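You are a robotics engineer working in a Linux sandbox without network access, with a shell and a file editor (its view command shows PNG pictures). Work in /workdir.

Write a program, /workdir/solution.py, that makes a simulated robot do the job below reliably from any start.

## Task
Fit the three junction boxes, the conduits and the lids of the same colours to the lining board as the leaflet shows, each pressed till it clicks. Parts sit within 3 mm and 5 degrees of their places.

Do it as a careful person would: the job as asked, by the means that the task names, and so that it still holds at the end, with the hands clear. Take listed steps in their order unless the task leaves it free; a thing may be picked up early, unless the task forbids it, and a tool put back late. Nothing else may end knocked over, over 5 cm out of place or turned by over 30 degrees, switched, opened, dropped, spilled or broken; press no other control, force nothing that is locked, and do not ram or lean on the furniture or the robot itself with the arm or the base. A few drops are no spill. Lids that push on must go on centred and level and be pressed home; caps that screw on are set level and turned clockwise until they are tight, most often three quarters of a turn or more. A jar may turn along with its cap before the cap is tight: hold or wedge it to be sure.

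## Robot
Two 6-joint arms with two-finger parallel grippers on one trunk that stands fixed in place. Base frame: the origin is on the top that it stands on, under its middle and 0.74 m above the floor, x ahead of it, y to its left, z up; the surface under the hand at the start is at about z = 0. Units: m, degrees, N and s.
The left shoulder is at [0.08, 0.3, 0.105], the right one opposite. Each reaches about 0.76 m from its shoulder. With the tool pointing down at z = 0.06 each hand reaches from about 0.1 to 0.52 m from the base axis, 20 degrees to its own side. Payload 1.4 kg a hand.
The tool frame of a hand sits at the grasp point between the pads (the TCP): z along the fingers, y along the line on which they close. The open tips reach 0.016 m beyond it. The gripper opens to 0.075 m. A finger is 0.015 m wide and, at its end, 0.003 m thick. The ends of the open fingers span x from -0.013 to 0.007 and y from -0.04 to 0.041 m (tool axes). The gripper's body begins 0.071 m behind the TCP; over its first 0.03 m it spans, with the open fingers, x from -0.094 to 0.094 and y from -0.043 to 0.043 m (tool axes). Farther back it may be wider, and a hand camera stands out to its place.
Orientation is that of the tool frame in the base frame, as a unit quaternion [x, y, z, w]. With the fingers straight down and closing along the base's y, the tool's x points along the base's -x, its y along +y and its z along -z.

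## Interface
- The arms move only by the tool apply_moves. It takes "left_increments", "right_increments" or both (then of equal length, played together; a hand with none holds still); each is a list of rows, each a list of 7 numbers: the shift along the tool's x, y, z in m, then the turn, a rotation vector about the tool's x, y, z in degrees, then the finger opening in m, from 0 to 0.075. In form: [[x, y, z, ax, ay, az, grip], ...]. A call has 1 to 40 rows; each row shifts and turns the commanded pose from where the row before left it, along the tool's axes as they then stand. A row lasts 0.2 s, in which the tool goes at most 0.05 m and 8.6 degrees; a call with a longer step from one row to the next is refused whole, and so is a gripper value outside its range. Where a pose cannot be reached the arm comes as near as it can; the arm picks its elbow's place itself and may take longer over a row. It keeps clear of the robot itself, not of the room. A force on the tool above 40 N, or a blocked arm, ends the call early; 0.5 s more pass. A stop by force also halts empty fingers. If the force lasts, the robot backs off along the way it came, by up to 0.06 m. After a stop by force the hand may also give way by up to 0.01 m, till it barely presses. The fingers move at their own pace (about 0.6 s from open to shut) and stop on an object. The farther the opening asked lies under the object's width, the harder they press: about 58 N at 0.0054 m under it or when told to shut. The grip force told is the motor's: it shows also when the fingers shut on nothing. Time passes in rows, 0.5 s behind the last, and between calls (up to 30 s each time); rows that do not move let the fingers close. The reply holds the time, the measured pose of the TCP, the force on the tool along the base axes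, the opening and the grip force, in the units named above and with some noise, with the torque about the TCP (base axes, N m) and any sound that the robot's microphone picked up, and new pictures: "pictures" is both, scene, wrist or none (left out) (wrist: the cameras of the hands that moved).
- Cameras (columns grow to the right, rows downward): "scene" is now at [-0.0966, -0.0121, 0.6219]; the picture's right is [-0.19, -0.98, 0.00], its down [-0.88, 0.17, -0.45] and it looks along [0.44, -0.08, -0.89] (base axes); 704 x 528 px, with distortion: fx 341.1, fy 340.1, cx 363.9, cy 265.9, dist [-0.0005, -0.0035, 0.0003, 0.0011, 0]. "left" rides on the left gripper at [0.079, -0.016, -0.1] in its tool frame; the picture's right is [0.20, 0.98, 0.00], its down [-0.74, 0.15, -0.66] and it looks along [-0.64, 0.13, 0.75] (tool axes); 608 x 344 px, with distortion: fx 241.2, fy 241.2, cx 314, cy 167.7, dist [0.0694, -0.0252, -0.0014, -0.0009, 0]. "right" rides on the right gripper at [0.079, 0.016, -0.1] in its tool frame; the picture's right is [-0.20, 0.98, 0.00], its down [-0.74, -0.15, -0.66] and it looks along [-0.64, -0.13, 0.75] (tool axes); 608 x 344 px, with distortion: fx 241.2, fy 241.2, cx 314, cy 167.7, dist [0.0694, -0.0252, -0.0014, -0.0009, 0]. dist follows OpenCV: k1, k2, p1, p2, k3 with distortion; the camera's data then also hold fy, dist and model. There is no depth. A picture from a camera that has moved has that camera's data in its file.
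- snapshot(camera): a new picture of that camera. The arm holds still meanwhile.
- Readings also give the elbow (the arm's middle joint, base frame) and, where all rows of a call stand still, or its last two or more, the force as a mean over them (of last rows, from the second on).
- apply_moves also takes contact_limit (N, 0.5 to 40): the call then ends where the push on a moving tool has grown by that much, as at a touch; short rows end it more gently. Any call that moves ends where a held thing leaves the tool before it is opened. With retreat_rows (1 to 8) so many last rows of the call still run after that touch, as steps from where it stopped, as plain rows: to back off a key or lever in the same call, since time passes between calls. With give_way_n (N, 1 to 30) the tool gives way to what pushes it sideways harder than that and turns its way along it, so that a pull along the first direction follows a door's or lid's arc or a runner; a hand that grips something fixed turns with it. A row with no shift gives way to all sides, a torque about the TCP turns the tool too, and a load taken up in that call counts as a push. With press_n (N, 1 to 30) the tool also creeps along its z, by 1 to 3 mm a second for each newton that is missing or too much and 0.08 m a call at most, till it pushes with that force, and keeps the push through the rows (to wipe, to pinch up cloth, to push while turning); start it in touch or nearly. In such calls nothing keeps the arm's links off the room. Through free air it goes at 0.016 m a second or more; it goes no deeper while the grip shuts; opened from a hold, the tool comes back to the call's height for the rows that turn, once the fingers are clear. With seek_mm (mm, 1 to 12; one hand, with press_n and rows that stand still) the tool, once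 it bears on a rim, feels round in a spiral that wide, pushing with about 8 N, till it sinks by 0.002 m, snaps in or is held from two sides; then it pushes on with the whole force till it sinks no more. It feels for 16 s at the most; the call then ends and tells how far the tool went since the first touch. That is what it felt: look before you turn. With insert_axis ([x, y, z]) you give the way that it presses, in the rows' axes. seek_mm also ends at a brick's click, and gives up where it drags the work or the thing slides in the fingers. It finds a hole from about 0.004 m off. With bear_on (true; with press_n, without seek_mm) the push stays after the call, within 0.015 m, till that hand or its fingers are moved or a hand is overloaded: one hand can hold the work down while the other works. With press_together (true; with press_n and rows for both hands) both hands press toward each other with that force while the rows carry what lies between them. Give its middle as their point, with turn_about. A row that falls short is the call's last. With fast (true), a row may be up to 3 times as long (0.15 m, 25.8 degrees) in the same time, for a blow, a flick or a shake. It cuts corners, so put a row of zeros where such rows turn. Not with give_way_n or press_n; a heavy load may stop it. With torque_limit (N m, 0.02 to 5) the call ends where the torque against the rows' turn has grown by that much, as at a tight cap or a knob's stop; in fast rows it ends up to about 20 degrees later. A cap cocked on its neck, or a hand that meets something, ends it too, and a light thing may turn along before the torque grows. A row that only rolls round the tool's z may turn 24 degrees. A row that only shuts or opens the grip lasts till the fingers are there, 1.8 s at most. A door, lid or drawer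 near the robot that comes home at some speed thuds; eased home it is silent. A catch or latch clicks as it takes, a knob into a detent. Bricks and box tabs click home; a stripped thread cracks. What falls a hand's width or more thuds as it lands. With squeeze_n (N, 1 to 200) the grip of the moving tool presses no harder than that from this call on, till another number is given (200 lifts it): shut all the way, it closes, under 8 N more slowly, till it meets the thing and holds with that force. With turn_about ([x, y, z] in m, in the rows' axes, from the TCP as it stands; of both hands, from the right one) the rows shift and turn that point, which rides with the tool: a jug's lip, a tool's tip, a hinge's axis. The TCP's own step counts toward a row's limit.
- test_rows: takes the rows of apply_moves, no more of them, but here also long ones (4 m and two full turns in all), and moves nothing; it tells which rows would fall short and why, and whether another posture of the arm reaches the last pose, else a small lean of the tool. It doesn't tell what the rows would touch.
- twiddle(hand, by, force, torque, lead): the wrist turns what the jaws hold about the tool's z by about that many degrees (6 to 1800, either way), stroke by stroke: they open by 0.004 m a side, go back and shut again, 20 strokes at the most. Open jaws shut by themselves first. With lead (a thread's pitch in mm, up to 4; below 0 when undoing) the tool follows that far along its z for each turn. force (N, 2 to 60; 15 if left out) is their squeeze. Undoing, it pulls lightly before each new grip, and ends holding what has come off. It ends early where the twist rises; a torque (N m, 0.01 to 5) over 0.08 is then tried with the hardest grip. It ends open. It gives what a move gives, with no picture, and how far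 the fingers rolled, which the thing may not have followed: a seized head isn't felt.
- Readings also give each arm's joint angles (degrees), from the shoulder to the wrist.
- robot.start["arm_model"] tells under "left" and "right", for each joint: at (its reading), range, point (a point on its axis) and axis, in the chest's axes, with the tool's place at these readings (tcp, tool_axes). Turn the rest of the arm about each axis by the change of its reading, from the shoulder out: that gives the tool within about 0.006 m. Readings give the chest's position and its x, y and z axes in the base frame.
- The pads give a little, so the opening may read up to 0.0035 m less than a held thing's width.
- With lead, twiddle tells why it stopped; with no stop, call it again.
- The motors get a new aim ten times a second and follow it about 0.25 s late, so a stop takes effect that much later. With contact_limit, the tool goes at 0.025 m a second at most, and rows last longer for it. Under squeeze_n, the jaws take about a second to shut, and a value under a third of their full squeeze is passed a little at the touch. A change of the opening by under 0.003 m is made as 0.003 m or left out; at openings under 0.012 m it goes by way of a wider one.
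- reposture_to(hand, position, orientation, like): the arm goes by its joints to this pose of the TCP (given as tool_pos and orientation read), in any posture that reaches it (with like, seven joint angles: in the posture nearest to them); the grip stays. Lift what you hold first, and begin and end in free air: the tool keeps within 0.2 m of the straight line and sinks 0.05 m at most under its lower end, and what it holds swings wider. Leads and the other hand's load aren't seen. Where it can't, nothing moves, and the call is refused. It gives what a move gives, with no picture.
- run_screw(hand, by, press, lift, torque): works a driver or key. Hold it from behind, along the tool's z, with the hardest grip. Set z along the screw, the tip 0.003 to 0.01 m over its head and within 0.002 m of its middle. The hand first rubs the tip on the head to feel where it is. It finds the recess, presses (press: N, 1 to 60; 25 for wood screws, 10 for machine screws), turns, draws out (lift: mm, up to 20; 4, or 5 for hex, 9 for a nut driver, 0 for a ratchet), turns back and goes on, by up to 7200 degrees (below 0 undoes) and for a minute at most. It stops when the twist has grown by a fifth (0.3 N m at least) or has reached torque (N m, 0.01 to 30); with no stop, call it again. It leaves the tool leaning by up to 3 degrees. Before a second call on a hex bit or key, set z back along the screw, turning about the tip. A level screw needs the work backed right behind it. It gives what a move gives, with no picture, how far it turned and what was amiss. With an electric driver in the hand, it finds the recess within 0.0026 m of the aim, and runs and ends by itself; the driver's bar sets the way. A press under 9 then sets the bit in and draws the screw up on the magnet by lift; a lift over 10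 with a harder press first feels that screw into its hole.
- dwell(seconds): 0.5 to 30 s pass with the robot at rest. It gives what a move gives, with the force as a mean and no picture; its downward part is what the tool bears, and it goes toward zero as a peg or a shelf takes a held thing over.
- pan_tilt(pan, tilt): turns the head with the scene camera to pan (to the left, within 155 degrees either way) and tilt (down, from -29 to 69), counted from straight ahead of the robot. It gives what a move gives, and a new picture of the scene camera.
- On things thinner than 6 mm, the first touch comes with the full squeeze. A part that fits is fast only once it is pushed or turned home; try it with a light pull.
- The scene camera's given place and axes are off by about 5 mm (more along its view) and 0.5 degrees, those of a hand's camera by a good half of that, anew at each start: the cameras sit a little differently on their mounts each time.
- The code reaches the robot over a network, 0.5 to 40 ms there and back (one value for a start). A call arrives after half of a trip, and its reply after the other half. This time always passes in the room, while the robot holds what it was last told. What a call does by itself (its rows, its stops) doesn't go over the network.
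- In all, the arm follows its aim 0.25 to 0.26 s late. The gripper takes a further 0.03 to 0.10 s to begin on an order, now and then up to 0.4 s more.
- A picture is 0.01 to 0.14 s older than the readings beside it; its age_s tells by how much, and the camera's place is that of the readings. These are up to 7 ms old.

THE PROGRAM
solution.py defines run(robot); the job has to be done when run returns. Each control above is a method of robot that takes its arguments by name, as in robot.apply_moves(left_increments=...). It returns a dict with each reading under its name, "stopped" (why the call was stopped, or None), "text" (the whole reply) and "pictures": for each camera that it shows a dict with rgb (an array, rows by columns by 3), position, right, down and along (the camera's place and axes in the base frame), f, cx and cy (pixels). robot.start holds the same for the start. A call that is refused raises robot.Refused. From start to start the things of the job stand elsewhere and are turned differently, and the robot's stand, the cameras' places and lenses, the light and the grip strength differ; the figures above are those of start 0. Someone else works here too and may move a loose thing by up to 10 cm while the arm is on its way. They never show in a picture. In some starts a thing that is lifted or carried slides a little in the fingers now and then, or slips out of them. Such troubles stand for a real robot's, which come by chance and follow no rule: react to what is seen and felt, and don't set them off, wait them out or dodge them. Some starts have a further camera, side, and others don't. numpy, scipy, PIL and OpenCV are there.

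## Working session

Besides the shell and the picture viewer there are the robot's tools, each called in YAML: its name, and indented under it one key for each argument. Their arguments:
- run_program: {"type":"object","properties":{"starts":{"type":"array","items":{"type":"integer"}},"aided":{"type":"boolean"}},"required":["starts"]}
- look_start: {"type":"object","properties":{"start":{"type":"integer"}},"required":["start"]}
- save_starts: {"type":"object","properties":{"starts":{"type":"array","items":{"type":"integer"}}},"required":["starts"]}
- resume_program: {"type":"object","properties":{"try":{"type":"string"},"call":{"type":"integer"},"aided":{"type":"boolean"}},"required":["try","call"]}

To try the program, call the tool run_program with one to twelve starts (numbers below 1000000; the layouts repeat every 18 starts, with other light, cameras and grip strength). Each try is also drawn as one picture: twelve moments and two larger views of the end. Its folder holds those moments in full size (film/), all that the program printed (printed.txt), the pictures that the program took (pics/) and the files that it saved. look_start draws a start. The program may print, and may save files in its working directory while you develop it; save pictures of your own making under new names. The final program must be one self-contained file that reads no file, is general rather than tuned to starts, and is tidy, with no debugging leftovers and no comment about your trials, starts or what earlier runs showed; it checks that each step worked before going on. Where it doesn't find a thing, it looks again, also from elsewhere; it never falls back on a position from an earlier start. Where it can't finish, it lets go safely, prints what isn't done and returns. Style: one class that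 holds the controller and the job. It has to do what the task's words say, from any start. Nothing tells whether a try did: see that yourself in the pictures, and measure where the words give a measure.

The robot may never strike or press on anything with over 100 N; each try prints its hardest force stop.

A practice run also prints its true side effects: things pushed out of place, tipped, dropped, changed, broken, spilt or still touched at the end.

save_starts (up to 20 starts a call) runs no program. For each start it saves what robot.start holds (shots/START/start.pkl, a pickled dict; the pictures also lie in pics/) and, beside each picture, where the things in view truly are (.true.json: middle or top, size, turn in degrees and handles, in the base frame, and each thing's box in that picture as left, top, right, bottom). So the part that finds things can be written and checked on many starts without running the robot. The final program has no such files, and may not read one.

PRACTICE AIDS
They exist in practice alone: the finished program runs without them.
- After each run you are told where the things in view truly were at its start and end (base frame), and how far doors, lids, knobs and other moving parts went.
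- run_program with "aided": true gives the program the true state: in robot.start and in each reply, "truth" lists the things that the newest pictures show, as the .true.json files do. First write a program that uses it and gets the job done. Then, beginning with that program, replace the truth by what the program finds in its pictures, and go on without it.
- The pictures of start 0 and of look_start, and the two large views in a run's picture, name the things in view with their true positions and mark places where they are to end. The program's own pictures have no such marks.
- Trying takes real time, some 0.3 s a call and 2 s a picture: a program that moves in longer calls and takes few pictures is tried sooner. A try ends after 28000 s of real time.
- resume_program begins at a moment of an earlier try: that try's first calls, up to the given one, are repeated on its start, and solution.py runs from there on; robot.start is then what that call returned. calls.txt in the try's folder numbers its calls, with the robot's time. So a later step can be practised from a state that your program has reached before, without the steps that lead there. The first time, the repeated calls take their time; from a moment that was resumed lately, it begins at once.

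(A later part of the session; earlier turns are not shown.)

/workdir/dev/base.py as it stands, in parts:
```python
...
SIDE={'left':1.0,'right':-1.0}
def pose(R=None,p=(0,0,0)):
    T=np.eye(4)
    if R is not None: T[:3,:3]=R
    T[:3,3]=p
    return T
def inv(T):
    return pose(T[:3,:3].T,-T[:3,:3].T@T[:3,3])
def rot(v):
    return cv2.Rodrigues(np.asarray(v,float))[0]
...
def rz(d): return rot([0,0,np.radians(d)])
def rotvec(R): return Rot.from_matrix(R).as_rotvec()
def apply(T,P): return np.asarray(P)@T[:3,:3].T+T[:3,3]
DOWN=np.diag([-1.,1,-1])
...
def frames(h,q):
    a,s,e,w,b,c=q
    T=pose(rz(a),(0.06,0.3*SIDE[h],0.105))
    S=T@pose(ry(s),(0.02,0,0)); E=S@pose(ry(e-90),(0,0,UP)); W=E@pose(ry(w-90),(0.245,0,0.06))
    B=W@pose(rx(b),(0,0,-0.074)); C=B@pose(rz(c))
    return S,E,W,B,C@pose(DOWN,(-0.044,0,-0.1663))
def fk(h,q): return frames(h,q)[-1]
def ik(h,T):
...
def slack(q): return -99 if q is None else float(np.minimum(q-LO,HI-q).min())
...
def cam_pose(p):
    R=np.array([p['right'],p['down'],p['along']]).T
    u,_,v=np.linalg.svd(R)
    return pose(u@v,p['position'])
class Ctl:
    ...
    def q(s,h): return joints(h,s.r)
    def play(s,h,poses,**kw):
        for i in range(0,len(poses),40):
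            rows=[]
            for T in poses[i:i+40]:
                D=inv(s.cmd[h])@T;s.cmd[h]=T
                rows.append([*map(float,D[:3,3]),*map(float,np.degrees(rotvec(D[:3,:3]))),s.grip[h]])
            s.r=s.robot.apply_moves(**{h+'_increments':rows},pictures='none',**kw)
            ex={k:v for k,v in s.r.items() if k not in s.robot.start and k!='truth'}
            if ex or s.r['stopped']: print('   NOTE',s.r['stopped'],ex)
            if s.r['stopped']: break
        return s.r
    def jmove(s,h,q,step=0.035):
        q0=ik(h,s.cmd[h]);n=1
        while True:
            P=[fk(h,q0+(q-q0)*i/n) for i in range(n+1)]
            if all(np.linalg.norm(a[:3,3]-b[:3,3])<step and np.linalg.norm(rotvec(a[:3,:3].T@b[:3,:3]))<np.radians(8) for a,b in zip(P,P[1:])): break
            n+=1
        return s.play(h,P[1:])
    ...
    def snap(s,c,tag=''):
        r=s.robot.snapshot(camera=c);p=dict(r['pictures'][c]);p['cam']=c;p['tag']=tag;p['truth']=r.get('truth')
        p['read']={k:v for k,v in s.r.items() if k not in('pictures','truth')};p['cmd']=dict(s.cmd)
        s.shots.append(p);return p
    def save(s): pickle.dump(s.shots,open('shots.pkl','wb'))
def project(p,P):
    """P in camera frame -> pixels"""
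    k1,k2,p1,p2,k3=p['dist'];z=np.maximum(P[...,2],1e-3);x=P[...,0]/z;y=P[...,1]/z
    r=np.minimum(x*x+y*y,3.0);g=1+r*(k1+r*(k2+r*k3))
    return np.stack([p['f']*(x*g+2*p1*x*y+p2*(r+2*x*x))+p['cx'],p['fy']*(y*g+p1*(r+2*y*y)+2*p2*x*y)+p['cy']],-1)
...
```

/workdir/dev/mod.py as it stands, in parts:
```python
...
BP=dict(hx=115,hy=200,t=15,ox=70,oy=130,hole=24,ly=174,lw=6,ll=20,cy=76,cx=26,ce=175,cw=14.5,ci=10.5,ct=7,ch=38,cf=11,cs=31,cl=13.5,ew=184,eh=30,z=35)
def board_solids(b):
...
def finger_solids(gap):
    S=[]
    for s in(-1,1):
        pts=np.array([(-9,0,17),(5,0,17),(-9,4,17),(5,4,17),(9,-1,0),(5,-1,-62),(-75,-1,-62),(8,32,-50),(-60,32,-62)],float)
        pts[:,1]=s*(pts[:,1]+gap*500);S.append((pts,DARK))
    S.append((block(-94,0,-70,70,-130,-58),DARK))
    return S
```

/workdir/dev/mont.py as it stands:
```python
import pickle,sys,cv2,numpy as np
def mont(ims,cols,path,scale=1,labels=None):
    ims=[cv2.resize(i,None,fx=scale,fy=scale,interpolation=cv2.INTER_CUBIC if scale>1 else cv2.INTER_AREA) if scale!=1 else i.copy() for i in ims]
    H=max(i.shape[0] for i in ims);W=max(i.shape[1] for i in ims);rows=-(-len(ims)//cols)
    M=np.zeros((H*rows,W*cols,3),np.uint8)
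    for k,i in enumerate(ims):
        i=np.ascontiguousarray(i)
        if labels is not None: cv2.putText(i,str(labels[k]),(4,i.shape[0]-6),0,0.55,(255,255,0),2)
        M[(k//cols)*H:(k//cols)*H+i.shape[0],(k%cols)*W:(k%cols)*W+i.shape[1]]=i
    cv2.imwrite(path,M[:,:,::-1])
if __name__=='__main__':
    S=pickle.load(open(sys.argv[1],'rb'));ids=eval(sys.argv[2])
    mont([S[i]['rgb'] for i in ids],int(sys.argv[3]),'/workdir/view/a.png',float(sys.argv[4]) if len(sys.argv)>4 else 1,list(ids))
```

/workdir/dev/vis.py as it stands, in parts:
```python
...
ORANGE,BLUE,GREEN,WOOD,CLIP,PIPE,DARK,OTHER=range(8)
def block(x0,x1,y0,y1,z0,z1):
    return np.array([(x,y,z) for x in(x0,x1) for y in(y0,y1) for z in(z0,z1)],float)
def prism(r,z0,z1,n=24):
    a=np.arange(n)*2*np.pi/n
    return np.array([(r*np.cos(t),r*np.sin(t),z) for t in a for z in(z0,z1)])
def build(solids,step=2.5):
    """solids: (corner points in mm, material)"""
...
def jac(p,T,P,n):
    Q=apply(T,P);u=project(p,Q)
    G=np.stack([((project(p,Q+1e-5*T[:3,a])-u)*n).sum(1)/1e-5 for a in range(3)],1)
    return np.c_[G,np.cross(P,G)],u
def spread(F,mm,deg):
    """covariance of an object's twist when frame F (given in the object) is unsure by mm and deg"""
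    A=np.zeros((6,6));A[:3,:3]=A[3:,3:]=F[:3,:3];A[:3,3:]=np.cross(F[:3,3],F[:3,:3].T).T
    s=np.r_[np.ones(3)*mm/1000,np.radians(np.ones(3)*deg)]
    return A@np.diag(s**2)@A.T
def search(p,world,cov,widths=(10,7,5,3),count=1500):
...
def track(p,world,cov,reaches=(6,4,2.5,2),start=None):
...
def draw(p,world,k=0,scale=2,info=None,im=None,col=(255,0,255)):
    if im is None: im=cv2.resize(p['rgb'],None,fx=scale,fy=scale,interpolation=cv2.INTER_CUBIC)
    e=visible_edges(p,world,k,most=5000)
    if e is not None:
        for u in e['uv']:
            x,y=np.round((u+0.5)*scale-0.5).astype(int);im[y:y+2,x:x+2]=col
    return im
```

View /workdir/view/a.png

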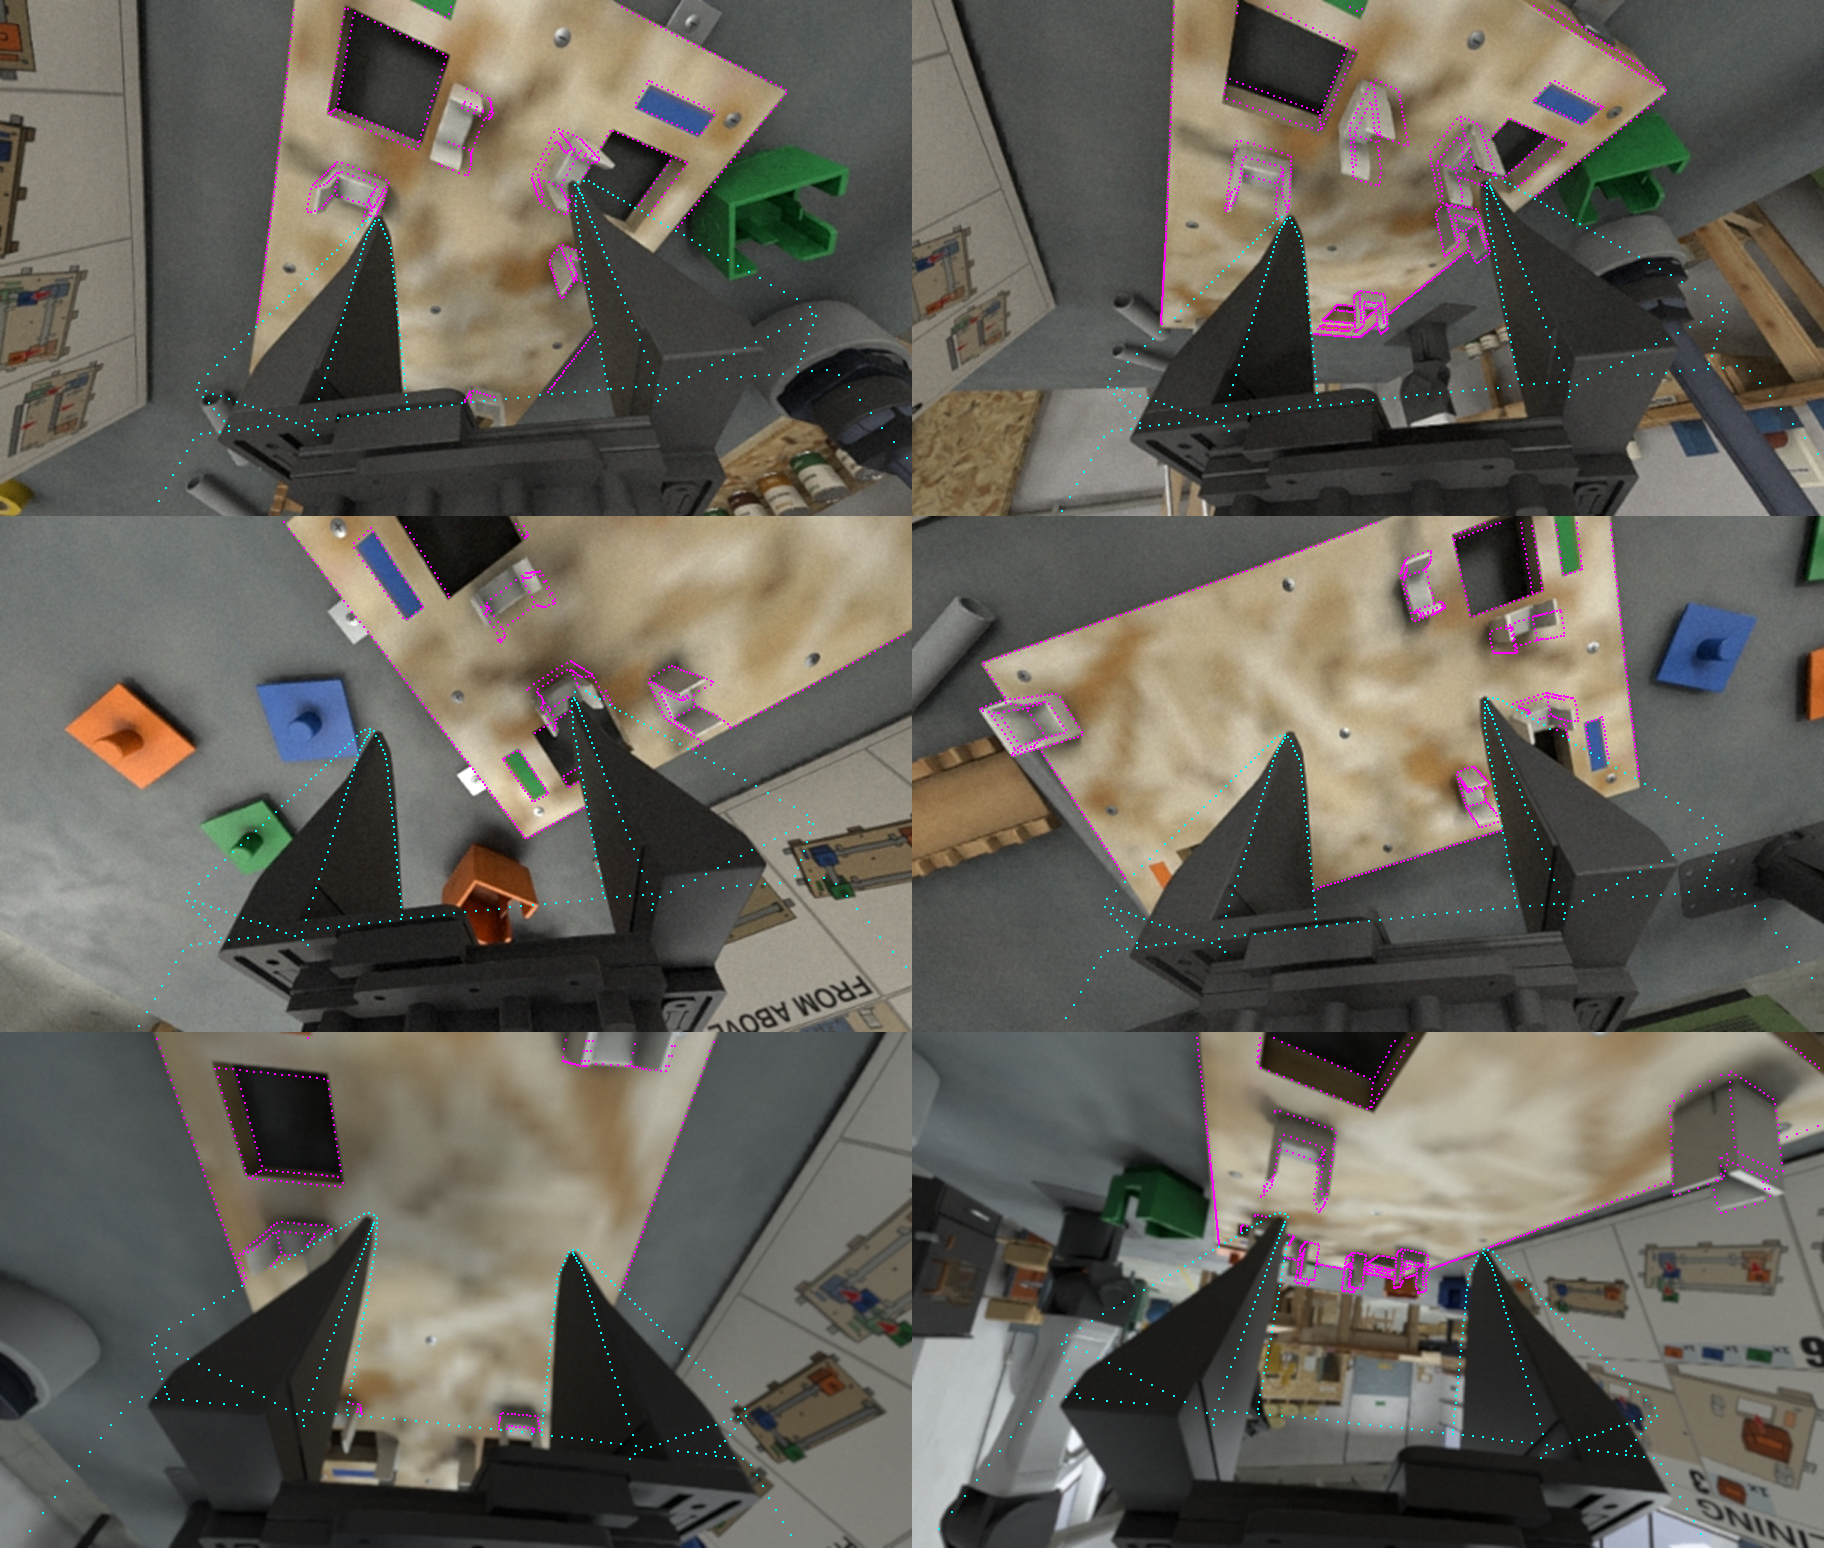

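```bash
cd /workdir/dev && cat > ba.py <<'EOF'
from mod import *
def ba(views,solids,par,free,step=3,reaches=(5,3,2.5,2,2),verbose=True):
    """views: list of dict(p,T,others,cov). refines par and poses"""
    par=dict(par)
    for reach in reaches:
        M=build(solids(par),step)
        def pts(q):
            V=np.vstack([s[0] for s in solids(q)])/1000
            return V[M['ia']]+(V[M['ib']]-V[M['ia']])*M['f'][:,None]
        dP=np.stack([(pts({**par,k:par[k]+0.01})-M['P'])/0.01 for k in free],1)
        A=np.eye(len(free))*0.5;b=np.zeros(len(free))
        for v in views:
            T,info=track(v['p'],[(M,v['T'])]+v['others'],v['cov'],(reach,))
            if info is None: continue
            v['T']=T;v['fit']=info['fit'];e=info['e'];J,u=jac(v['p'],T,M['P'][e['i']],e['n'])
            K=np.einsum('nkc,nc->nk',dP[e['i']],J[:,:3]);r=info['r'];W=info['w']/(1+(r/max(reach/3,0.7))**2)**2
            Hi=np.linalg.inv(J.T@(J*W[:,None])+np.linalg.inv(v['cov'])*4);KJ=K.T@(J*W[:,None])
            A+=K.T@(K*W[:,None])-KJ@Hi@KJ.T;b+=K.T@(W*r)-KJ@Hi@(J.T@(W*r))
        x=np.linalg.solve(A,b);sd=np.sqrt(np.diag(np.linalg.inv(A)))
        for k,d in zip(free,x): par[k]=par[k]+d*1.3
    if verbose: print(', '.join('%s=%.2f(%.2f)'%(k,par[k],s) for k,s in zip(free,sd)))
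    return par
def read_tool(p,h=None):
    h=h or p['cam'];return pose(Rot.from_quat(p['read'][h+'_orientation']).as_matrix(),p['read'][h+'_tool_pos'])
EOF
cat > t3.py <<'EOF'
from ba import *
from scipy.optimize import least_squares
S=pickle.load(open('../runs/004_start16/shots.pkl','rb'));out=pickle.load(open('bp.pkl','rb'))
F=build(finger_solids(0.075));TB=pose(None,(0.319,0.046,0.035))
def mk(i,T):
    p=S[i];C=cam_pose(p)
    return dict(i=i,p=p,T=T,others=[(F,inv(C)@read_tool(p))] if i else [],cov=spread(inv(TB)@C,8,3))
good=[0,1,2,3,4,5,6,7,8,9,10,11,16,21,25,29,34,35]
views=[mk(i,out[i]) for i in good]
free=[k for k in BP if k not in('oy','z')]
par=ba(views,board_solids,{**BP,'cx':23,'t':13},free,reaches=(6,5,4,3,3,2.5,2,2))
B=build(board_solids(par),3)
def predict(p,x):
    h=p['cam'];T=read_tool(p);q=ik(h,T)
    return fk(h,q+x[:6])@inv(T)@cam_pose(p)
for rnd in range(2):
  new=[views[0]]
  for h in SIDE:
    vs=[v for v in views if v['p']['cam']==h and v['fit']>0.5]
    def res(x):
        o=[]
        for v in vs:
            D=inv(predict(v['p'],x))@TB@inv(v['T']);o+=[D[:3,3]*1000/4,np.degrees(rotvec(D[:3,:3]))]
        return np.r_[np.concatenate(o),x/3]
    x=least_squares(res,np.zeros(6),loss='soft_l1').x;print(h,x.round(2))
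    for i,p in enumerate(S):
        if p['cam']!=h: continue
        C=predict(p,x);v=mk(i,inv(C)@TB);w=[(B,v['T'])]+v['others'];cov=spread(inv(TB)@C,5,1.5)
        T,info=track(p,w,cov,(6,4,2.5,2),search(p,w,cov,(7,5,3)))
        if info and info['n']>100:
            v['T']=T;v['fit']=info['fit'];D=inv(C)@TB@inv(T)
            if rnd: print(i,round(info['fit'],2),(D[:3,3]*1000).round(),np.degrees(rotvec(D[:3,:3])).round(1),end=' | ')
            if info['fit']>0.5: new.append(v)
  views=new
print()
par=ba(views,board_solids,par,free)
pickle.dump((par,{v['i']:v['T'] for v in views}),open('bp2.pkl','wb'))
EOF
time OMP_NUM_THREADS=1 python3 t3.py
```

```text
hx=114.88(0.12), hy=200.03(0.13), t=15.04(0.17), ox=70.02(0.08), hole=24.12(0.05), ly=172.93(0.10), lw=5.65(0.04), ll=19.69(0.08), cy=75.02(0.10), cx=24.46(0.21), ce=173.70(0.26), cw=14.53(0.06), ci=10.31(0.08), ct=7.00(0.06), ch=34.08(0.18), cf=12.35(0.20), cs=28.90(0.64), cl=12.64(0.12), ew=183.61(0.50), eh=34.52(0.54)
left [ 0.47  0.64  1.13  0.77 -0.76  2.66]
right [-1.88  0.97 -0.79  5.1   0.83  4.5 ]
left [ 0.37  0.61  1.22  0.66 -0.77  2.72]
24 0.52 [-1. -1.  1.] [-0.2  0.3 -0.1] | 25 0.77 [ 1. -1. -1.] [0.1 0.6 0. ] | 26 0.51 [-1.  0.  0.] [0.5 0.  0.6] | 27 0.54 [-1. -1. -1.] [0.3 0.3 0.3] | 28 0.49 [ 0. -1. -0.] [0.3 0.1 0.5] | 29 0.8 [-2.  1. -1.] [ 0.2 -0.3  0. ] | 30 0.51 [ 1. -0.  0.] [ 0.6 -0.   0.3] | 31 0.72 [-1.  1. -3.] [ 0.3 -0.3 -0.2] | 32 0.73 [-0.  0.  1.] [0.1 0.2 0.2] | 33 0.7 [-1.  0.  0.] [ 0.1 -0.2 -0.1] | 34 0.72 [ 0.  1. -1.] [0.2 0.1 0.2] | 35 0.8 [-1. -1.  1.] [ 0.7 -0.2  0. ] | 36 0.26 [-1. -2.  2.] [ 0.5  0.8 -0.4] | 37 0.39 [-0. -1. -0.] [ 0.5 -0.1  0.1] | 38 0.37 [-1. -2.  1.] [ 0.5  0.8 -0.6] | 39 0.33 [-2. -1.  1.] [ 1.   0.7 -0.8] | right [-2.08  0.78 -0.34  4.88  0.69  4.65]
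1 0.76 [ 3. -2. -4.] [0.2 0.6 0.2] | 2 0.68 [-4. -2. -3.] [-0.2 -0.6 -0.3] | 3 0.67 [-2. -5. -3.] [-0.3  0.7  0.3] | 4 0.71 [-8. -2. -5.] [ 0.3  0.1 -0.2] | 5 0.71 [-6. -0. -1.] [0.4 0.7 0.5] | 6 0.96 [ 5. -2. -4.] [0.1 0.9 0.3] | 7 0.78 [ 7. -3. -6.] [0.8 0.5 0.1] | 8 0.69 [-5. -7. -5.] [0.  0.4 0.6] | 9 0.74 [ 7. -0. -4.] [-0.4  0.4 -0. ] | 10 0.81 [ 3. -1. -4.] [ 0.1 -0.4 -0.4] | 11 0.75 [-2. -2. -2.] [ 0.  -0.5 -0.3] | 12 0.47 [-6. -8. -7.] [ 0.4 -0.8  0.2] | 13 0.59 [  1. -11.  -8.] [-0.2  0.4  0.3] | 14 0.5 [-1. -8. -7.] [ 0.7 -0.6  0.7] | 15 0.6 [-4. -4. -3.] [ 0.  -0.7 -0.3] | 16 0.71 [ 0. -5. -6.] [1.5 0.4 0.1] | 17 0.56 [-3. -5. -1.] [ 0.1 -0.   0.4] | 18 0.32 [ 6.  8. -3.] [-1.1  1.   2.7] | 19 0.44 [5. 5. 0.] [-0.9  0.   0.1] | 21 0.69 [ 0. -5. -4.] [ 1.6 -0.9 -0.2] | 
hx=114.88(0.11), hy=200.01(0.11), t=15.00(0.14), ox=70.03(0.08), hole=24.11(0.05), ly=172.94(0.09), lw=5.67(0.04), ll=19.70(0.07), cy=75.01(0.09), cx=24.62(0.19), ce=173.49(0.18), cw=14.53(0.05), ci=10.30(0.07), ct=6.95(0.05), ch=34.11(0.13), cf=12.83(0.16), cs=28.78(0.50), cl=12.63(0.09), ew=183.65(0.24), eh=34.27(0.27)
real	0m36.138s
user	0m33.805s
sys	0m1.895s
```

```bash
cd /workdir/dev && cat > t4.py <<'EOF'
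from ba import *
from scipy.optimize import least_squares
S=pickle.load(open('../runs/004_start16/shots.pkl','rb'));par,TT=pickle.load(open('bp2.pkl','rb'))
TB=pose(None,(0.319,0.046,0.035))
def gravity(h,q):
    Sx,E,W,B,T=frames(h,q)
    ax=[(Sx[:3,3],np.array([0,0,1.])),(Sx[:3,3],Sx[:3,1]),(E[:3,3],E[:3,1]),(W[:3,3],W[:3,1]),(B[:3,3],B[:3,0]),(B[:3,3],B[:3,2])]
    ms=[(1,1.4,(Sx[:3,3]+E[:3,3])/2),(2,1.0,(E[:3,3]+W[:3,3])/2),(3,0.45,W[:3,3]),(4,0.4,B[:3,3]),(5,0.7,apply(T,(-0.035,0,-0.09)))]
    return np.array([sum(m*np.cross(c-p,(0,0,-9.81))@a for k,m,c in ms if k>=j) for j,(p,a) in enumerate(ax)])
def predict(p,x,mode):
    h=p['cam'];T=read_tool(p);q=ik(h,T);g=gravity(h,q)
    dq=x[:6]+('c' in mode)*x[12:18]*g+('b' in mode)*x[18:24]*np.tanh(g/0.1)+('s' in mode)*x[24:30]*(q-[0,10,90,70,0,0])/60+('f' in mode)*x[30:36]*(ik(h,p['cmd'][h])-q)
    return fk(h,q+dq)@pose(rot(np.radians(x[9:12])*('m' in mode)),x[6:9]/1000*('m' in mode))@inv(T)@cam_pose(p)
sig=np.r_[[3]*6,[3]*3,[0.4]*3,[0.5]*6,[0.5]*6,[0.5]*6,[0.5]*6]
ids=[i for i in TT if i]
for mode in ('','m','mc','mb','ms','mf','mcbsf'):
    def res(y,raw=False):
        Tb=TB@pose(rz(y[-1]),y[-4:-1]/1000);o=[]
        for i in ids:
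            x=y[:36] if S[i]['cam']=='left' else y[36:72]
            D=inv(predict(S[i],x,mode))@Tb@inv(TT[i]);o.append(np.r_[D[:3,3]*1000,np.degrees(rotvec(D[:3,:3]))])
        o=np.array(o)
        if raw: return o
        return np.r_[(o/[1,1,1,.3,.3,.3]).ravel(),y[:36]/sig,y[36:72]/sig,y[-4:]/[6,6,2,1]]
    y=least_squares(res,np.zeros(76),loss='soft_l1',max_nfev=12).x;o=res(y,True)
    print('mode',mode,'rms',np.sqrt((o**2).mean(0)).round(2),'board',y[-4:].round(1))
    if mode in('m','mcbsf'):
        for x in(y[:36],y[36:72]): print('  ',x[:12 if mode=='m' else 36].round(1))
EOF
time OMP_NUM_THREADS=1 python3 t4.py
```

```text
mode  rms [2.42 1.84 4.72 0.27 0.3  0.26] board [-8.7 -5.6  2.  -1.4]
mode m rms [0.77 0.78 1.28 0.18 0.29 0.2 ] board [-7.4 -2.4  5.6 -1. ]
   [-0.5 -0.2  1.3  1.2 -0.8  2.5  0.1 -0.8 -1.9 -0.1  0.4 -0. ]
   [-1.4 -0.2  1.2  4.1  0.8  3.1  6.   0.3 -8.8 -0.  -0.  -0. ]
mode mc rms [1.   0.8  1.36 0.18 0.29 0.2 ] board [-6.4 -2.3  1.1 -1. ]
mode mb rms [0.72 0.77 1.16 0.19 0.27 0.2 ] board [-7.5 -2.2  5.4 -0.9]
mode ms rms [0.78 0.76 1.12 0.18 0.29 0.19] board [-7.5 -2.2  5.6 -0.9]
mode mf rms [0.75 0.77 1.09 0.15 0.26 0.18] board [-7.5 -2.5  5.6 -1. ]
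mode mcbsf rms [0.75 0.78 0.94 0.17 0.23 0.18] board [-9.1 -1.7  3.3 -0.8]
   [-0.5 -1.1  1.5  0.7 -0.7  2.8  0.2 -0.4 -1.9 -0.1  0.4 -0.   0.   0.1  0.2 -0.  -0.1 -0.  -0.  -0.   0.   0.1 -0.  -0.2  0.3 -0.  -0.3  0.2 -0.1 -0.1 -0.3 -0.2  0.
 -0.3 -0.3 -0. ]
   [-1.1 -0.   1.4  3.3  0.8  3.   5.8  0.3 -9.1 -0.  -0.  -0.   0.  -0.   0.1  0.2 -0.   0.   0.  -0.   0.   0.2  0.1  0.2 -0.1  0.1 -0.4 -0.  -0.1  0.   0.1 -0.1 -0.
 -0.1 -0.  -0.2]
real	2m12.284s
user	2m10.771s
sys	0m0.139s
```

```bash
cd /workdir/dev && cat >> mod.py <<'EOF'
BP.update(t=15,hole=24.2,ly=173,cy=75,cx=25,ce=173.5,cw=14.5,ci=10.5,ct=7,ch=34,cf=12.5,cs=29,cl=12.6,ew=183.6,eh=34)
XP=dict(w=28,wi=24,h=43,fw=23,fh=10,fl=3,nw=10.5,nb=12,nc=13,ncz=39,so=17,si=15,sw=5,sh=28)
NOTCH={ORANGE:(-90,),BLUE:(0,90),GREEN:(90,180)}
def box_solids(b,c):
    from types import SimpleNamespace as NS
    b=NS(**b);S=[block(-b.fw,b.fw,-b.fw,b.fw,-b.fh,0),block(-b.w,b.w,-b.w,b.w,0,b.fl)]
    for a in(-90,0,90,180):
        if a in NOTCH[c]:
            parts=[block(b.wi,b.w,-b.nw,b.nw,0,b.nb),block(b.si,b.so,-b.sw,b.sw,0,b.sh)]
            parts+=[np.array([(x,s*y,z) for x in(b.wi,b.w) for y,z in((b.nw,0),(b.w,0),(b.w,b.h),(b.nc,b.h),(b.nw,b.ncz))]) for s in(-1,1)]
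        else: parts=[block(b.wi,b.w,-b.w,b.w,0,b.h)]
        S+=[q@rz(a).T for q in parts]
    return [(q,c) for q in S]
LP=dict(w=28,t=3,pw=23,ph=5,r=8,h=23)
def lid_solids(b,c):
    return [(block(-b['w'],b['w'],-b['w'],b['w'],0,b['t']),c),(block(-b['pw'],b['pw'],-b['pw'],b['pw'],-b['ph'],0),c),(prism(b['r'],b['t'],b['h']),c)]
EOF
cat > t5.py <<'EOF'
from ba import *
from mont import mont
S=pickle.load(open('../runs/004_start16/shots.pkl','rb'));par,TT=pickle.load(open('bp2.pkl','rb'))
F=build(finger_solids(0.075));B=build(board_solids(BP),3)
TB=pose(rz(0),(0.317,0.045,0.035))
X={'left':np.array([-0.5,-0.2,1.3,1.2,-0.8,2.5,0.1,-0.8,-1.9]),'right':np.array([-1.4,-0.2,1.2,4.1,0.8,3.1,6,0.3,-8.8])}
TBc=pose(None,(0.319,0.046,0.035))@pose(rz(-1),np.array([-7.4,-2.4,5.6])/1000)
def cam(i):
    if i in TT: return TB@inv(TT[i])
    p=S[i];h=p['cam'];T=read_tool(p);x=X[h]
    return TB@inv(TBc)@fk(h,ik(h,T)+x[:6])@pose(None,x[6:9]/1000)@inv(T)@cam_pose(p)
def find(name,solids,Tw,ids,syms):
    M=build(solids,1.5);vs=[]
    for i in ids:
        p=S[i];C=cam(i);o=[(F,inv(cam_pose(p))@read_tool(p)),(B,inv(C)@TB)];best=None
        for a in syms:
            T0=inv(C)@Tw@pose(rz(a));cov=spread(np.eye(4),5,(1,1,3));w=[(M,T0)]+o
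            T,info=track(p,w,cov,(4,3,2,2),search(p,w,cov,(5,3,2),600))
            if info and(best is None or info['fit']>best[1]['fit']): best=(T,info,a)
        if best is None: continue
        T,info,a=best;W=C@T;print(name,i,a,round(info['fit'],2),info['n'],(W[:3,3]*1000).round(1),np.degrees(rotvec(W[:3,:3])).round(1))
        vs.append(dict(p=p,T=T,others=o,cov=spread(np.eye(4),5,1),i=i))
    return vs
def crop(v,M):
    p=v['p'];im=draw(p,[(M,v['T'])]+v['others'],scale=3);u=(project(p,apply(v['T'],(0,0,0.015)))*3).astype(int)
    return np.pad(im,((200,200),(200,200),(0,0)))[max(0,u[1]):u[1]+400,max(0,u[0]):u[0]+400][::-1,::-1]
vs=find('green',box_solids(XP,GREEN),pose(rz(-47),(0.163,-0.093,0.01)),(2,4,12,14,15,16,17),(0,90,180,270))
px=ba(vs,lambda b:box_solids(b,GREEN),XP,[k for k in XP if k!='w'],1.5)
vo=find('orange',box_solids(px,ORANGE),pose(rz(27),(0.478,-0.208,0.01)),(6,7,17,18),(0,90,180,270))
ba(vo,lambda b:box_solids(b,ORANGE),px,['h','fw','fh','wi'],1.5)
vl=find('lid',lid_solids(LP,BLUE),pose(rz(150),(0.289,-0.23,0.005)),(1,7,9,10,11,17,18),(0,))
pl=ba(vl,lambda b:lid_solids(b,BLUE),LP,[k for k in LP if k!='w'],1.5)
vg=find('lid',lid_solids(LP,GREEN),pose(rz(-12),(0.335,-0.337,0.005)),(1,9,10,18),(0,))
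pl=ba(vg,lambda b:lid_solids(b,GREEN),LP,[k for k in LP if k!='w'],1.5)
M=build(box_solids(px,GREEN),1.5);ims=[crop(v,M) for v in vs[2:]]
ims+=[crop(vo[2],build(box_solids(px,ORANGE),1.5)),crop(vl[-1],build(lid_solids(pl,BLUE),1.5)),crop(vg[-1],build(lid_solids(pl,GREEN),1.5))]
mont(ims,4,'../view/a.png')
EOF
time OMP_NUM_THREADS=1 python3 t5.py
```

```text
green 2 90 0.76 563 [155.9 -97.6   6. ] [ 0.6  0.3 43. ]
green 4 90 0.82 496 [156.7 -98.2   5.9] [ 0.3  0.3 43.5]
green 12 90 0.74 660 [152.5 -95.8   4.5] [ 0.2 -0.4 42.7]
green 14 90 0.77 801 [156.2 -95.8   5.7] [ 0.7 -0.6 42.8]
green 15 90 0.77 739 [155.7 -97.3   4.9] [ 0.1 -0.4 42.5]
green 16 90 0.71 586 [155.4 -98.5   6.8] [-0.  -0.2 43.2]
green 17 90 0.68 629 [154.9 -96.1   5.4] [ 0.2 -0.3 42.6]
wi=24.83(0.06), h=41.14(0.16), fw=23.37(0.14), fh=11.14(0.21), fl=3.02(1.41), nw=11.00(0.08), nb=11.61(0.22), nc=12.82(0.24), ncz=37.58(0.60), so=17.48(0.18), si=14.38(0.14), sw=3.98(0.11), sh=27.62(0.39)
orange 6 90 0.86 509 [ 471.7 -213.8    3.8] [  0.1   0.  117.1]
orange 7 90 0.84 563 [ 469.6 -213.1    5.5] [ -0.1   0.2 116.5]
orange 17 90 0.78 531 [ 473.9 -208.8    5.4] [ -0.3   0.3 116. ]
orange 18 90 0.83 592 [ 476.5 -212.7    1.4] [  0.7   0.1 117.6]
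h=41.06(0.19), fw=23.06(0.18), fh=11.23(0.22), wi=24.42(0.15)
lid 1 0 0.52 190 [ 281.1 -231.5    3.7] [  0.4   0.1 150.3]
lid 7 0 0.63 227 [ 283.3 -232.1    4.2] [  0.1   0.1 150.2]
lid 9 0 0.58 183 [ 282.4 -231.8    5.9] [  0.1   0.  150.2]
lid 10 0 0.74 223 [ 281.6 -234.1    1.8] [  0.4  -0.5 149.8]
lid 11 0 0.78 234 [ 282.1 -233.1    2.3] [  0.1  -0.4 150.3]
lid 17 0 0.8 170 [ 281.6 -233.4    1.1] [  0.2   0.4 150.1]
lid 18 0 0.85 240 [ 281.8 -235.4   -1.7] [  0.3   0.6 149.9]
t=2.39(0.30), pw=23.00(1.41), ph=5.00(1.41), r=7.81(0.08), h=20.93(0.36)
lid 1 0 0.64 265 [ 327.7 -339.1    1.3] [ -0.    0.3 -12.2]
lid 9 0 0.87 78 [ 328.1 -337.4    4.4] [  0.   -0.  -11.9]
lid 10 0 0.59 240 [ 328.2 -337.3    4.6] [ -0.1  -0.  -12. ]
lid 18 0 0.74 247 [ 326.5 -342.4   -0.2] [ -0.2   0.1 -12.8]
t=3.78(0.27), pw=23.80(0.39), ph=3.90(0.45), r=7.48(0.14), h=22.76(0.36)
real	0m18.474s
user	0m16.049s
sys	0m1.049s
```

View /workdir/view/a.png

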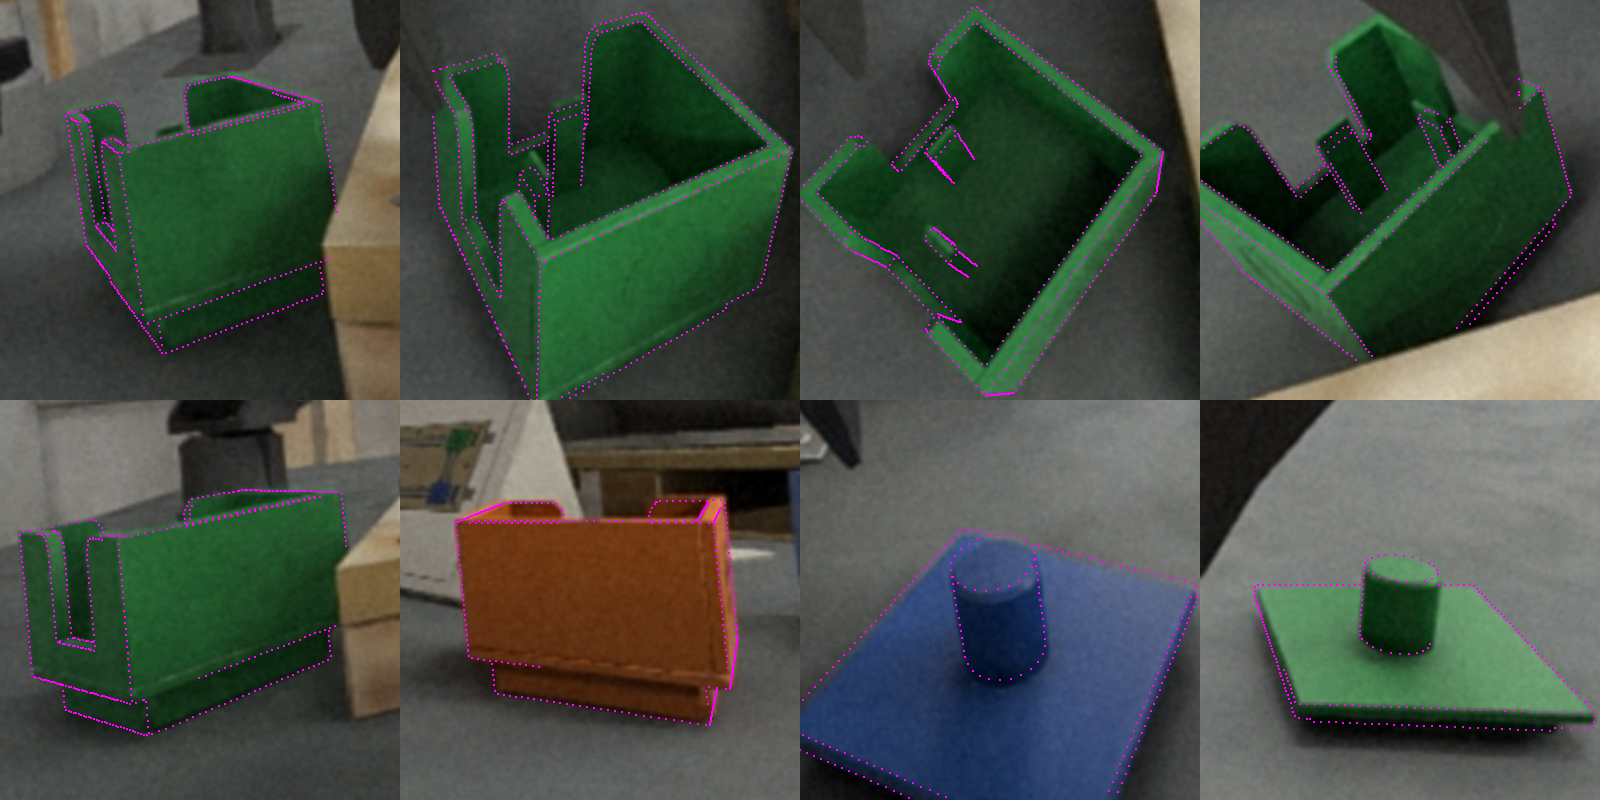

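```bash
cd /workdir/dev && cat > e2.py <<'EOF'
CAM={h:pose(np.array([[0.2035*s,0.979,0],[-0.7385,0.153*s,-0.6565],[-0.643,0.134*s,0.7542]]).T,(0.079,-0.016*s,-0.1)) for h,s in SIDE.items()}
HOME={h:np.array([s*50,-10,95,55,0,0.]) for h,s in SIDE.items()}
def find(target):
    best=None
    for roll in range(0,360,5):
      for el in (0,5,10,15):
        d=np.array([0,-np.cos(np.radians(el)),np.sin(np.radians(el))]);ray=np.array([0,-0.38,1.]);ray/=np.linalg.norm(ray)
        R0=Rot.align_vectors([-d],[ray])[0].as_matrix()
        T=pose(rot(-d*np.radians(roll))@R0,np.array(target)+d*0.30)@inv(CAM['right']);u,_,v=np.linalg.svd(T[:3,:3]);T[:3,:3]=u@v
        q=ik('right',T)
        if slack(q)>1 and T[2,3]>0.12:
            c=el*5+abs(q[5])*.3+abs(q[4])
            if best is None or c<best[0]: best=(c,q)
    return best[1]
P=(0.27,0.2,0.125)
def run(robot):
    c=Ctl(robot)
    for h in SIDE: c.jmove(h,HOME[h])
    c.jmove('right',find((0.29,0.2,0.18)))
    for yaw,g in ((0,0.075),(-90,0.075),(-90,0.02),(60,0.075)):
        c.grip['left']=g
        c.jmove('left',ik('left',pose(rz(yaw)@DOWN,P)));robot.dwell(seconds=0.5);c.snap('right');c.snap('left')
    c.save()
if __name__=='__main__':
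    q=find((0.29,0.2,0.18));print(q,fk('right',q))
    for yaw in(0,-90,60): print(ik('left',pose(rz(yaw)@DOWN,P)))
EOF
sed -i "s/if k not in s.robot.start and k!='truth'}/if k not in s.robot.start and k!='truth' and 'joints allow' not in k}/" base.py
cat base.py e2.py > ../solution.py; python3 ../solution.py
```

```text
[ 61.9563 -25.305  156.4447 -34.2462   8.8765  83.9513] [[ 0.9328 -0.1556  0.325   0.2513]
 [-0.3386 -0.0706  0.9383  0.0217]
 [-0.123  -0.9853 -0.1186  0.1937]
 [ 0.      0.      0.      1.    ]]
[-21.4896   0.1657 104.4353  75.399    0.      21.4896]
[-34.439   -3.8207 108.2887  75.532    0.     -55.561 ]
[-14.9379  -6.9882 111.1439  75.8442   0.      74.9379]
```

run_program:
  starts: [16]
  aided: true

```text
start 16: the program ran to its end; ended at 27 s after 19 calls; force stops 0; side effects: none; picture: runs/005_start16/film.png
truly, at the start (base frame, m): junction box middle [0.478, -0.208, 0.027], turned 27.0 degrees; box lid middle [0.232, -0.336, 0.014], turned 0.0 degrees; junction box middle [0.599, -0.234, 0.027], turned -42.0 degrees; box lid middle [0.289, -0.23, 0.014], turned 150.0 degrees; junction box middle [0.163, -0.093, 0.027], turned -47.0 degrees; box lid middle [0.335, -0.337, 0.014], turned -12.0 degrees; long conduit middle [0.4, 0.542, 0.01], turned -51.0 degrees; medium conduit middle [0.283, 0.271, 0.012], turned -173.0 degrees; short conduit middle [0.46, 0.306, 0.01], turned 21.0 degrees; leaflet middle [0.627, 0.084, 0.133], turned -92.0 degrees; insulating tape middle [0.71, 0.55, 0.01], turned -90.0 degrees
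truly, at the end (base frame, m): junction box middle [0.478, -0.208, 0.027], turned 27.0 degrees; junction box middle [0.599, -0.234, 0.027], turned -42.0 degrees; junction box middle [0.163, -0.093, 0.027], turned -47.0 degrees; box lid middle [0.335, -0.337, 0.014], turned -12.0 degrees; long conduit middle [0.4, 0.542, 0.01], turned -51.0 degrees; medium conduit middle [0.283, 0.271, 0.012], turned -173.0 degrees; short conduit middle [0.46, 0.306, 0.01], turned 21.0 degrees; leaflet middle [0.627, 0.084, 0.133], turned -92.0 degrees
   NOTE None {'left_mean force': [1.7, -0.47, 0.47], 'right_mean force': [1.16, 1.4, 0.41]}
```

```bash
cd /workdir/dev && cat > t6.py <<'EOF'
from ba import *
from mont import mont
import glob
S=pickle.load(open(sorted(glob.glob('../runs/*/shots.pkl'))[-1],'rb'))
X={'left':np.array([-0.5,-0.2,1.3,1.2,-0.8,2.5,0.1,-0.8,-1.9]),'right':np.array([-1.4,-0.2,1.2,4.1,0.8,3.1,6,0.3,-8.8])}
def tool(p,h): return fk(h,ik(h,read_tool(p,h))+X[h][:6])@pose(None,X[h][6:9]/1000)
ims=[]
for i,ax in((0,0),(2,1),(4,1)):
    p=S[i];C=tool(p,'right')@inv(read_tool(p))@cam_pose(p);T=inv(C)@tool(p,'left')
    res=0.0005;A,Z=np.meshgrid(np.arange(-0.125,0.135,res),np.arange(-0.27,0.04,res))
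    P=np.stack([A,0*A+(-0.04 if i==0 else 0),Z] if ax==0 else [0*A,A,Z],-1)
    uv=project(p,apply(T,P)).astype(np.float32);im=cv2.remap((255*(p['rgb']/255.)**0.6).astype(np.uint8),uv[...,0],uv[...,1],cv2.INTER_CUBIC)
    for a in range(-120,130,20):
        for z in range(-260,40,20): cv2.circle(im,((a+125)*2,(z+270)*2),1,(255,0,0) if a and z else (0,255,0),-1)
        cv2.putText(im,str(a),((a+125)*2-12,615),0,0.35,(255,255,0))
    for z in range(-260,40,20): cv2.putText(im,str(z),(0,(z+270)*2),0,0.35,(255,255,0))
    ims.append(im);print(inv(T)[:3,3])
mont(ims,3,'../view/a.png')
EOF
python3 t6.py
```

```text
[-0.0211 -0.3169 -0.0363]
[-0.3219  0.0186 -0.0472]
[-0.3222  0.022  -0.0484]
```

View /workdir/view/a.png

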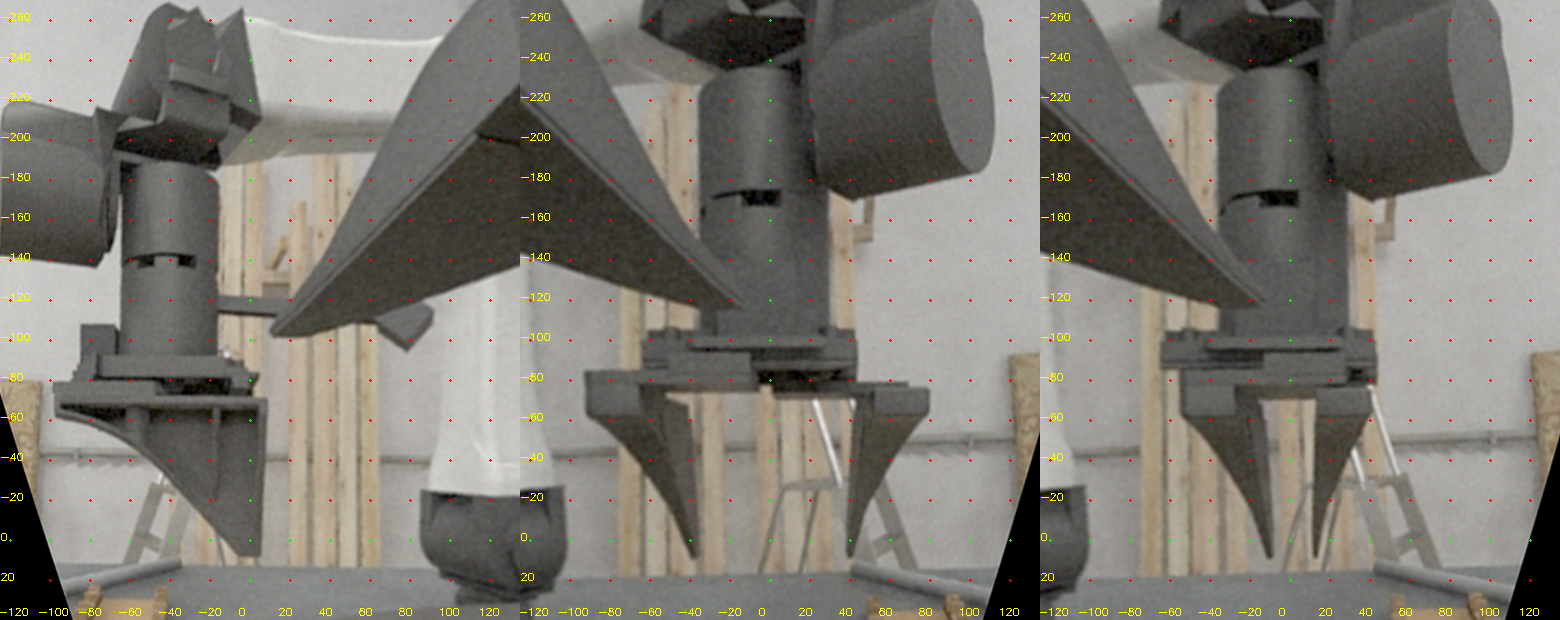

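```bash
cd /workdir/dev && cat >> mod.py <<'EOF'
FP=dict(zt=14,f0=3,f1=6,f2=6,f3=6,f4=6,b0=-4,b1=-14,b2=-36,b3=-56,b4=-85,t0=2.5,t1=5,t2=12,t3=21,t4=31,z4=-60,g=0)
def finger_solids(gap,b=FP,body=True):
    S=[];zs=(b['zt'],3,-22,-44,b['z4'])
    for s in(-1,1):
        ring=[[(x,s*(gap*500+b['g']+y),z) for x,y in((b['f%d'%i],0),(b['f%d'%i],b['t%d'%i]),(b['b%d'%i],0),(b['b%d'%i]*0.7+b['f%d'%i]*0.3,b['t%d'%i]*0.8))] for i,z in enumerate(zs)]
        S+=[(np.array(a+c,float),DARK) for a,c in zip(ring,ring[1:])]
    if body: S.append((block(-96,7,-gap*500-33,gap*500+33,-130,b['z4']),DARK))
    return S
EOF
cat > t7.py <<'EOF'
from ba import *
from mont import mont
import glob
views=[]
for s in range(18):
    d=pickle.load(open(f'../shots/{s}/start.pkl','rb'))
    for h in SIDE:
        p=dict(d['pictures'][h]);p['read']=d;p['cam']=h;T=inv(cam_pose(p))@read_tool(p)
        views.append(dict(p=p,T=T,T0=T,others=[],cov=spread(inv(T),2,0.3)))
sol=lambda b:finger_solids(0.075,b,False)
par=dict(FP)
for it in range(4):
    M=build(sol(par),2)
    for v in views: v['T'],_=track(v['p'],[(M,v['T0'])],v['cov'],(8,5,3))
    D=np.mean([(inv(v['T0'])@v['T'])[:3,3] for v in views],0)*1000;print(D)
    for k in par:
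        if k[0] in 'fb': par[k]+=D[0]
        if k[0]=='z': par[k]+=D[2]
    for v in views: v['T']=v['T']@pose(None,-D/1000)
    par=ba(views,sol,par,[k for k in FP if k not in('z4','g')],2,reaches=(4,3,2),verbose=it==3)
D=np.array([(inv(v['T0'])@v['T'])[:3,3] for v in views])*1000;print(D.mean(0),D.std(0),np.round([v['fit'] for v in views],1))
M=build(sol(par),2)
mont([draw(v['p'],[(M,v['T'])],scale=2)[200:640,200:1100] for v in views[2:6]],2,'../view/a.png')
EOF
time OMP_NUM_THREADS=1 python3 t7.py
```

```text
[ 0.0312  0.1698 -0.0493]
[ 0.0167  0.1926 -0.0372]
[ 0.0235  0.1835 -0.0369]
[ 0.0438  0.1818 -0.0426]
zt=15.29(0.27), f0=3.45(0.29), f1=5.93(0.22), f2=8.57(0.22), f3=6.55(0.27), f4=5.51(0.19), b0=-4.76(0.56), b1=-15.90(0.34), b2=-33.46(0.31), b3=-48.74(0.45), b4=-84.70(0.39), t0=4.16(0.22), t1=4.30(0.16), t2=8.56(0.18), t3=20.29(0.26), t4=30.91(0.08)
[ 0.0299  0.127  -0.0432] [0.9493 0.7328 0.3862] [0.5 0.3 0.3 0.2 0.3 0.4 0.4 0.2 0.2 0.5 0.3 0.5 0.3 0.5 0.4 0.5 0.3 0.2 0.5 0.3 0.3 0.5 0.4 0.3 0.3 0.5 0.4 0.5 0.2 0.1 0.3 0.4 0.4 0.4 0.4 0.5]
real	0m8.607s
user	0m8.078s
sys	0m0.504s
```

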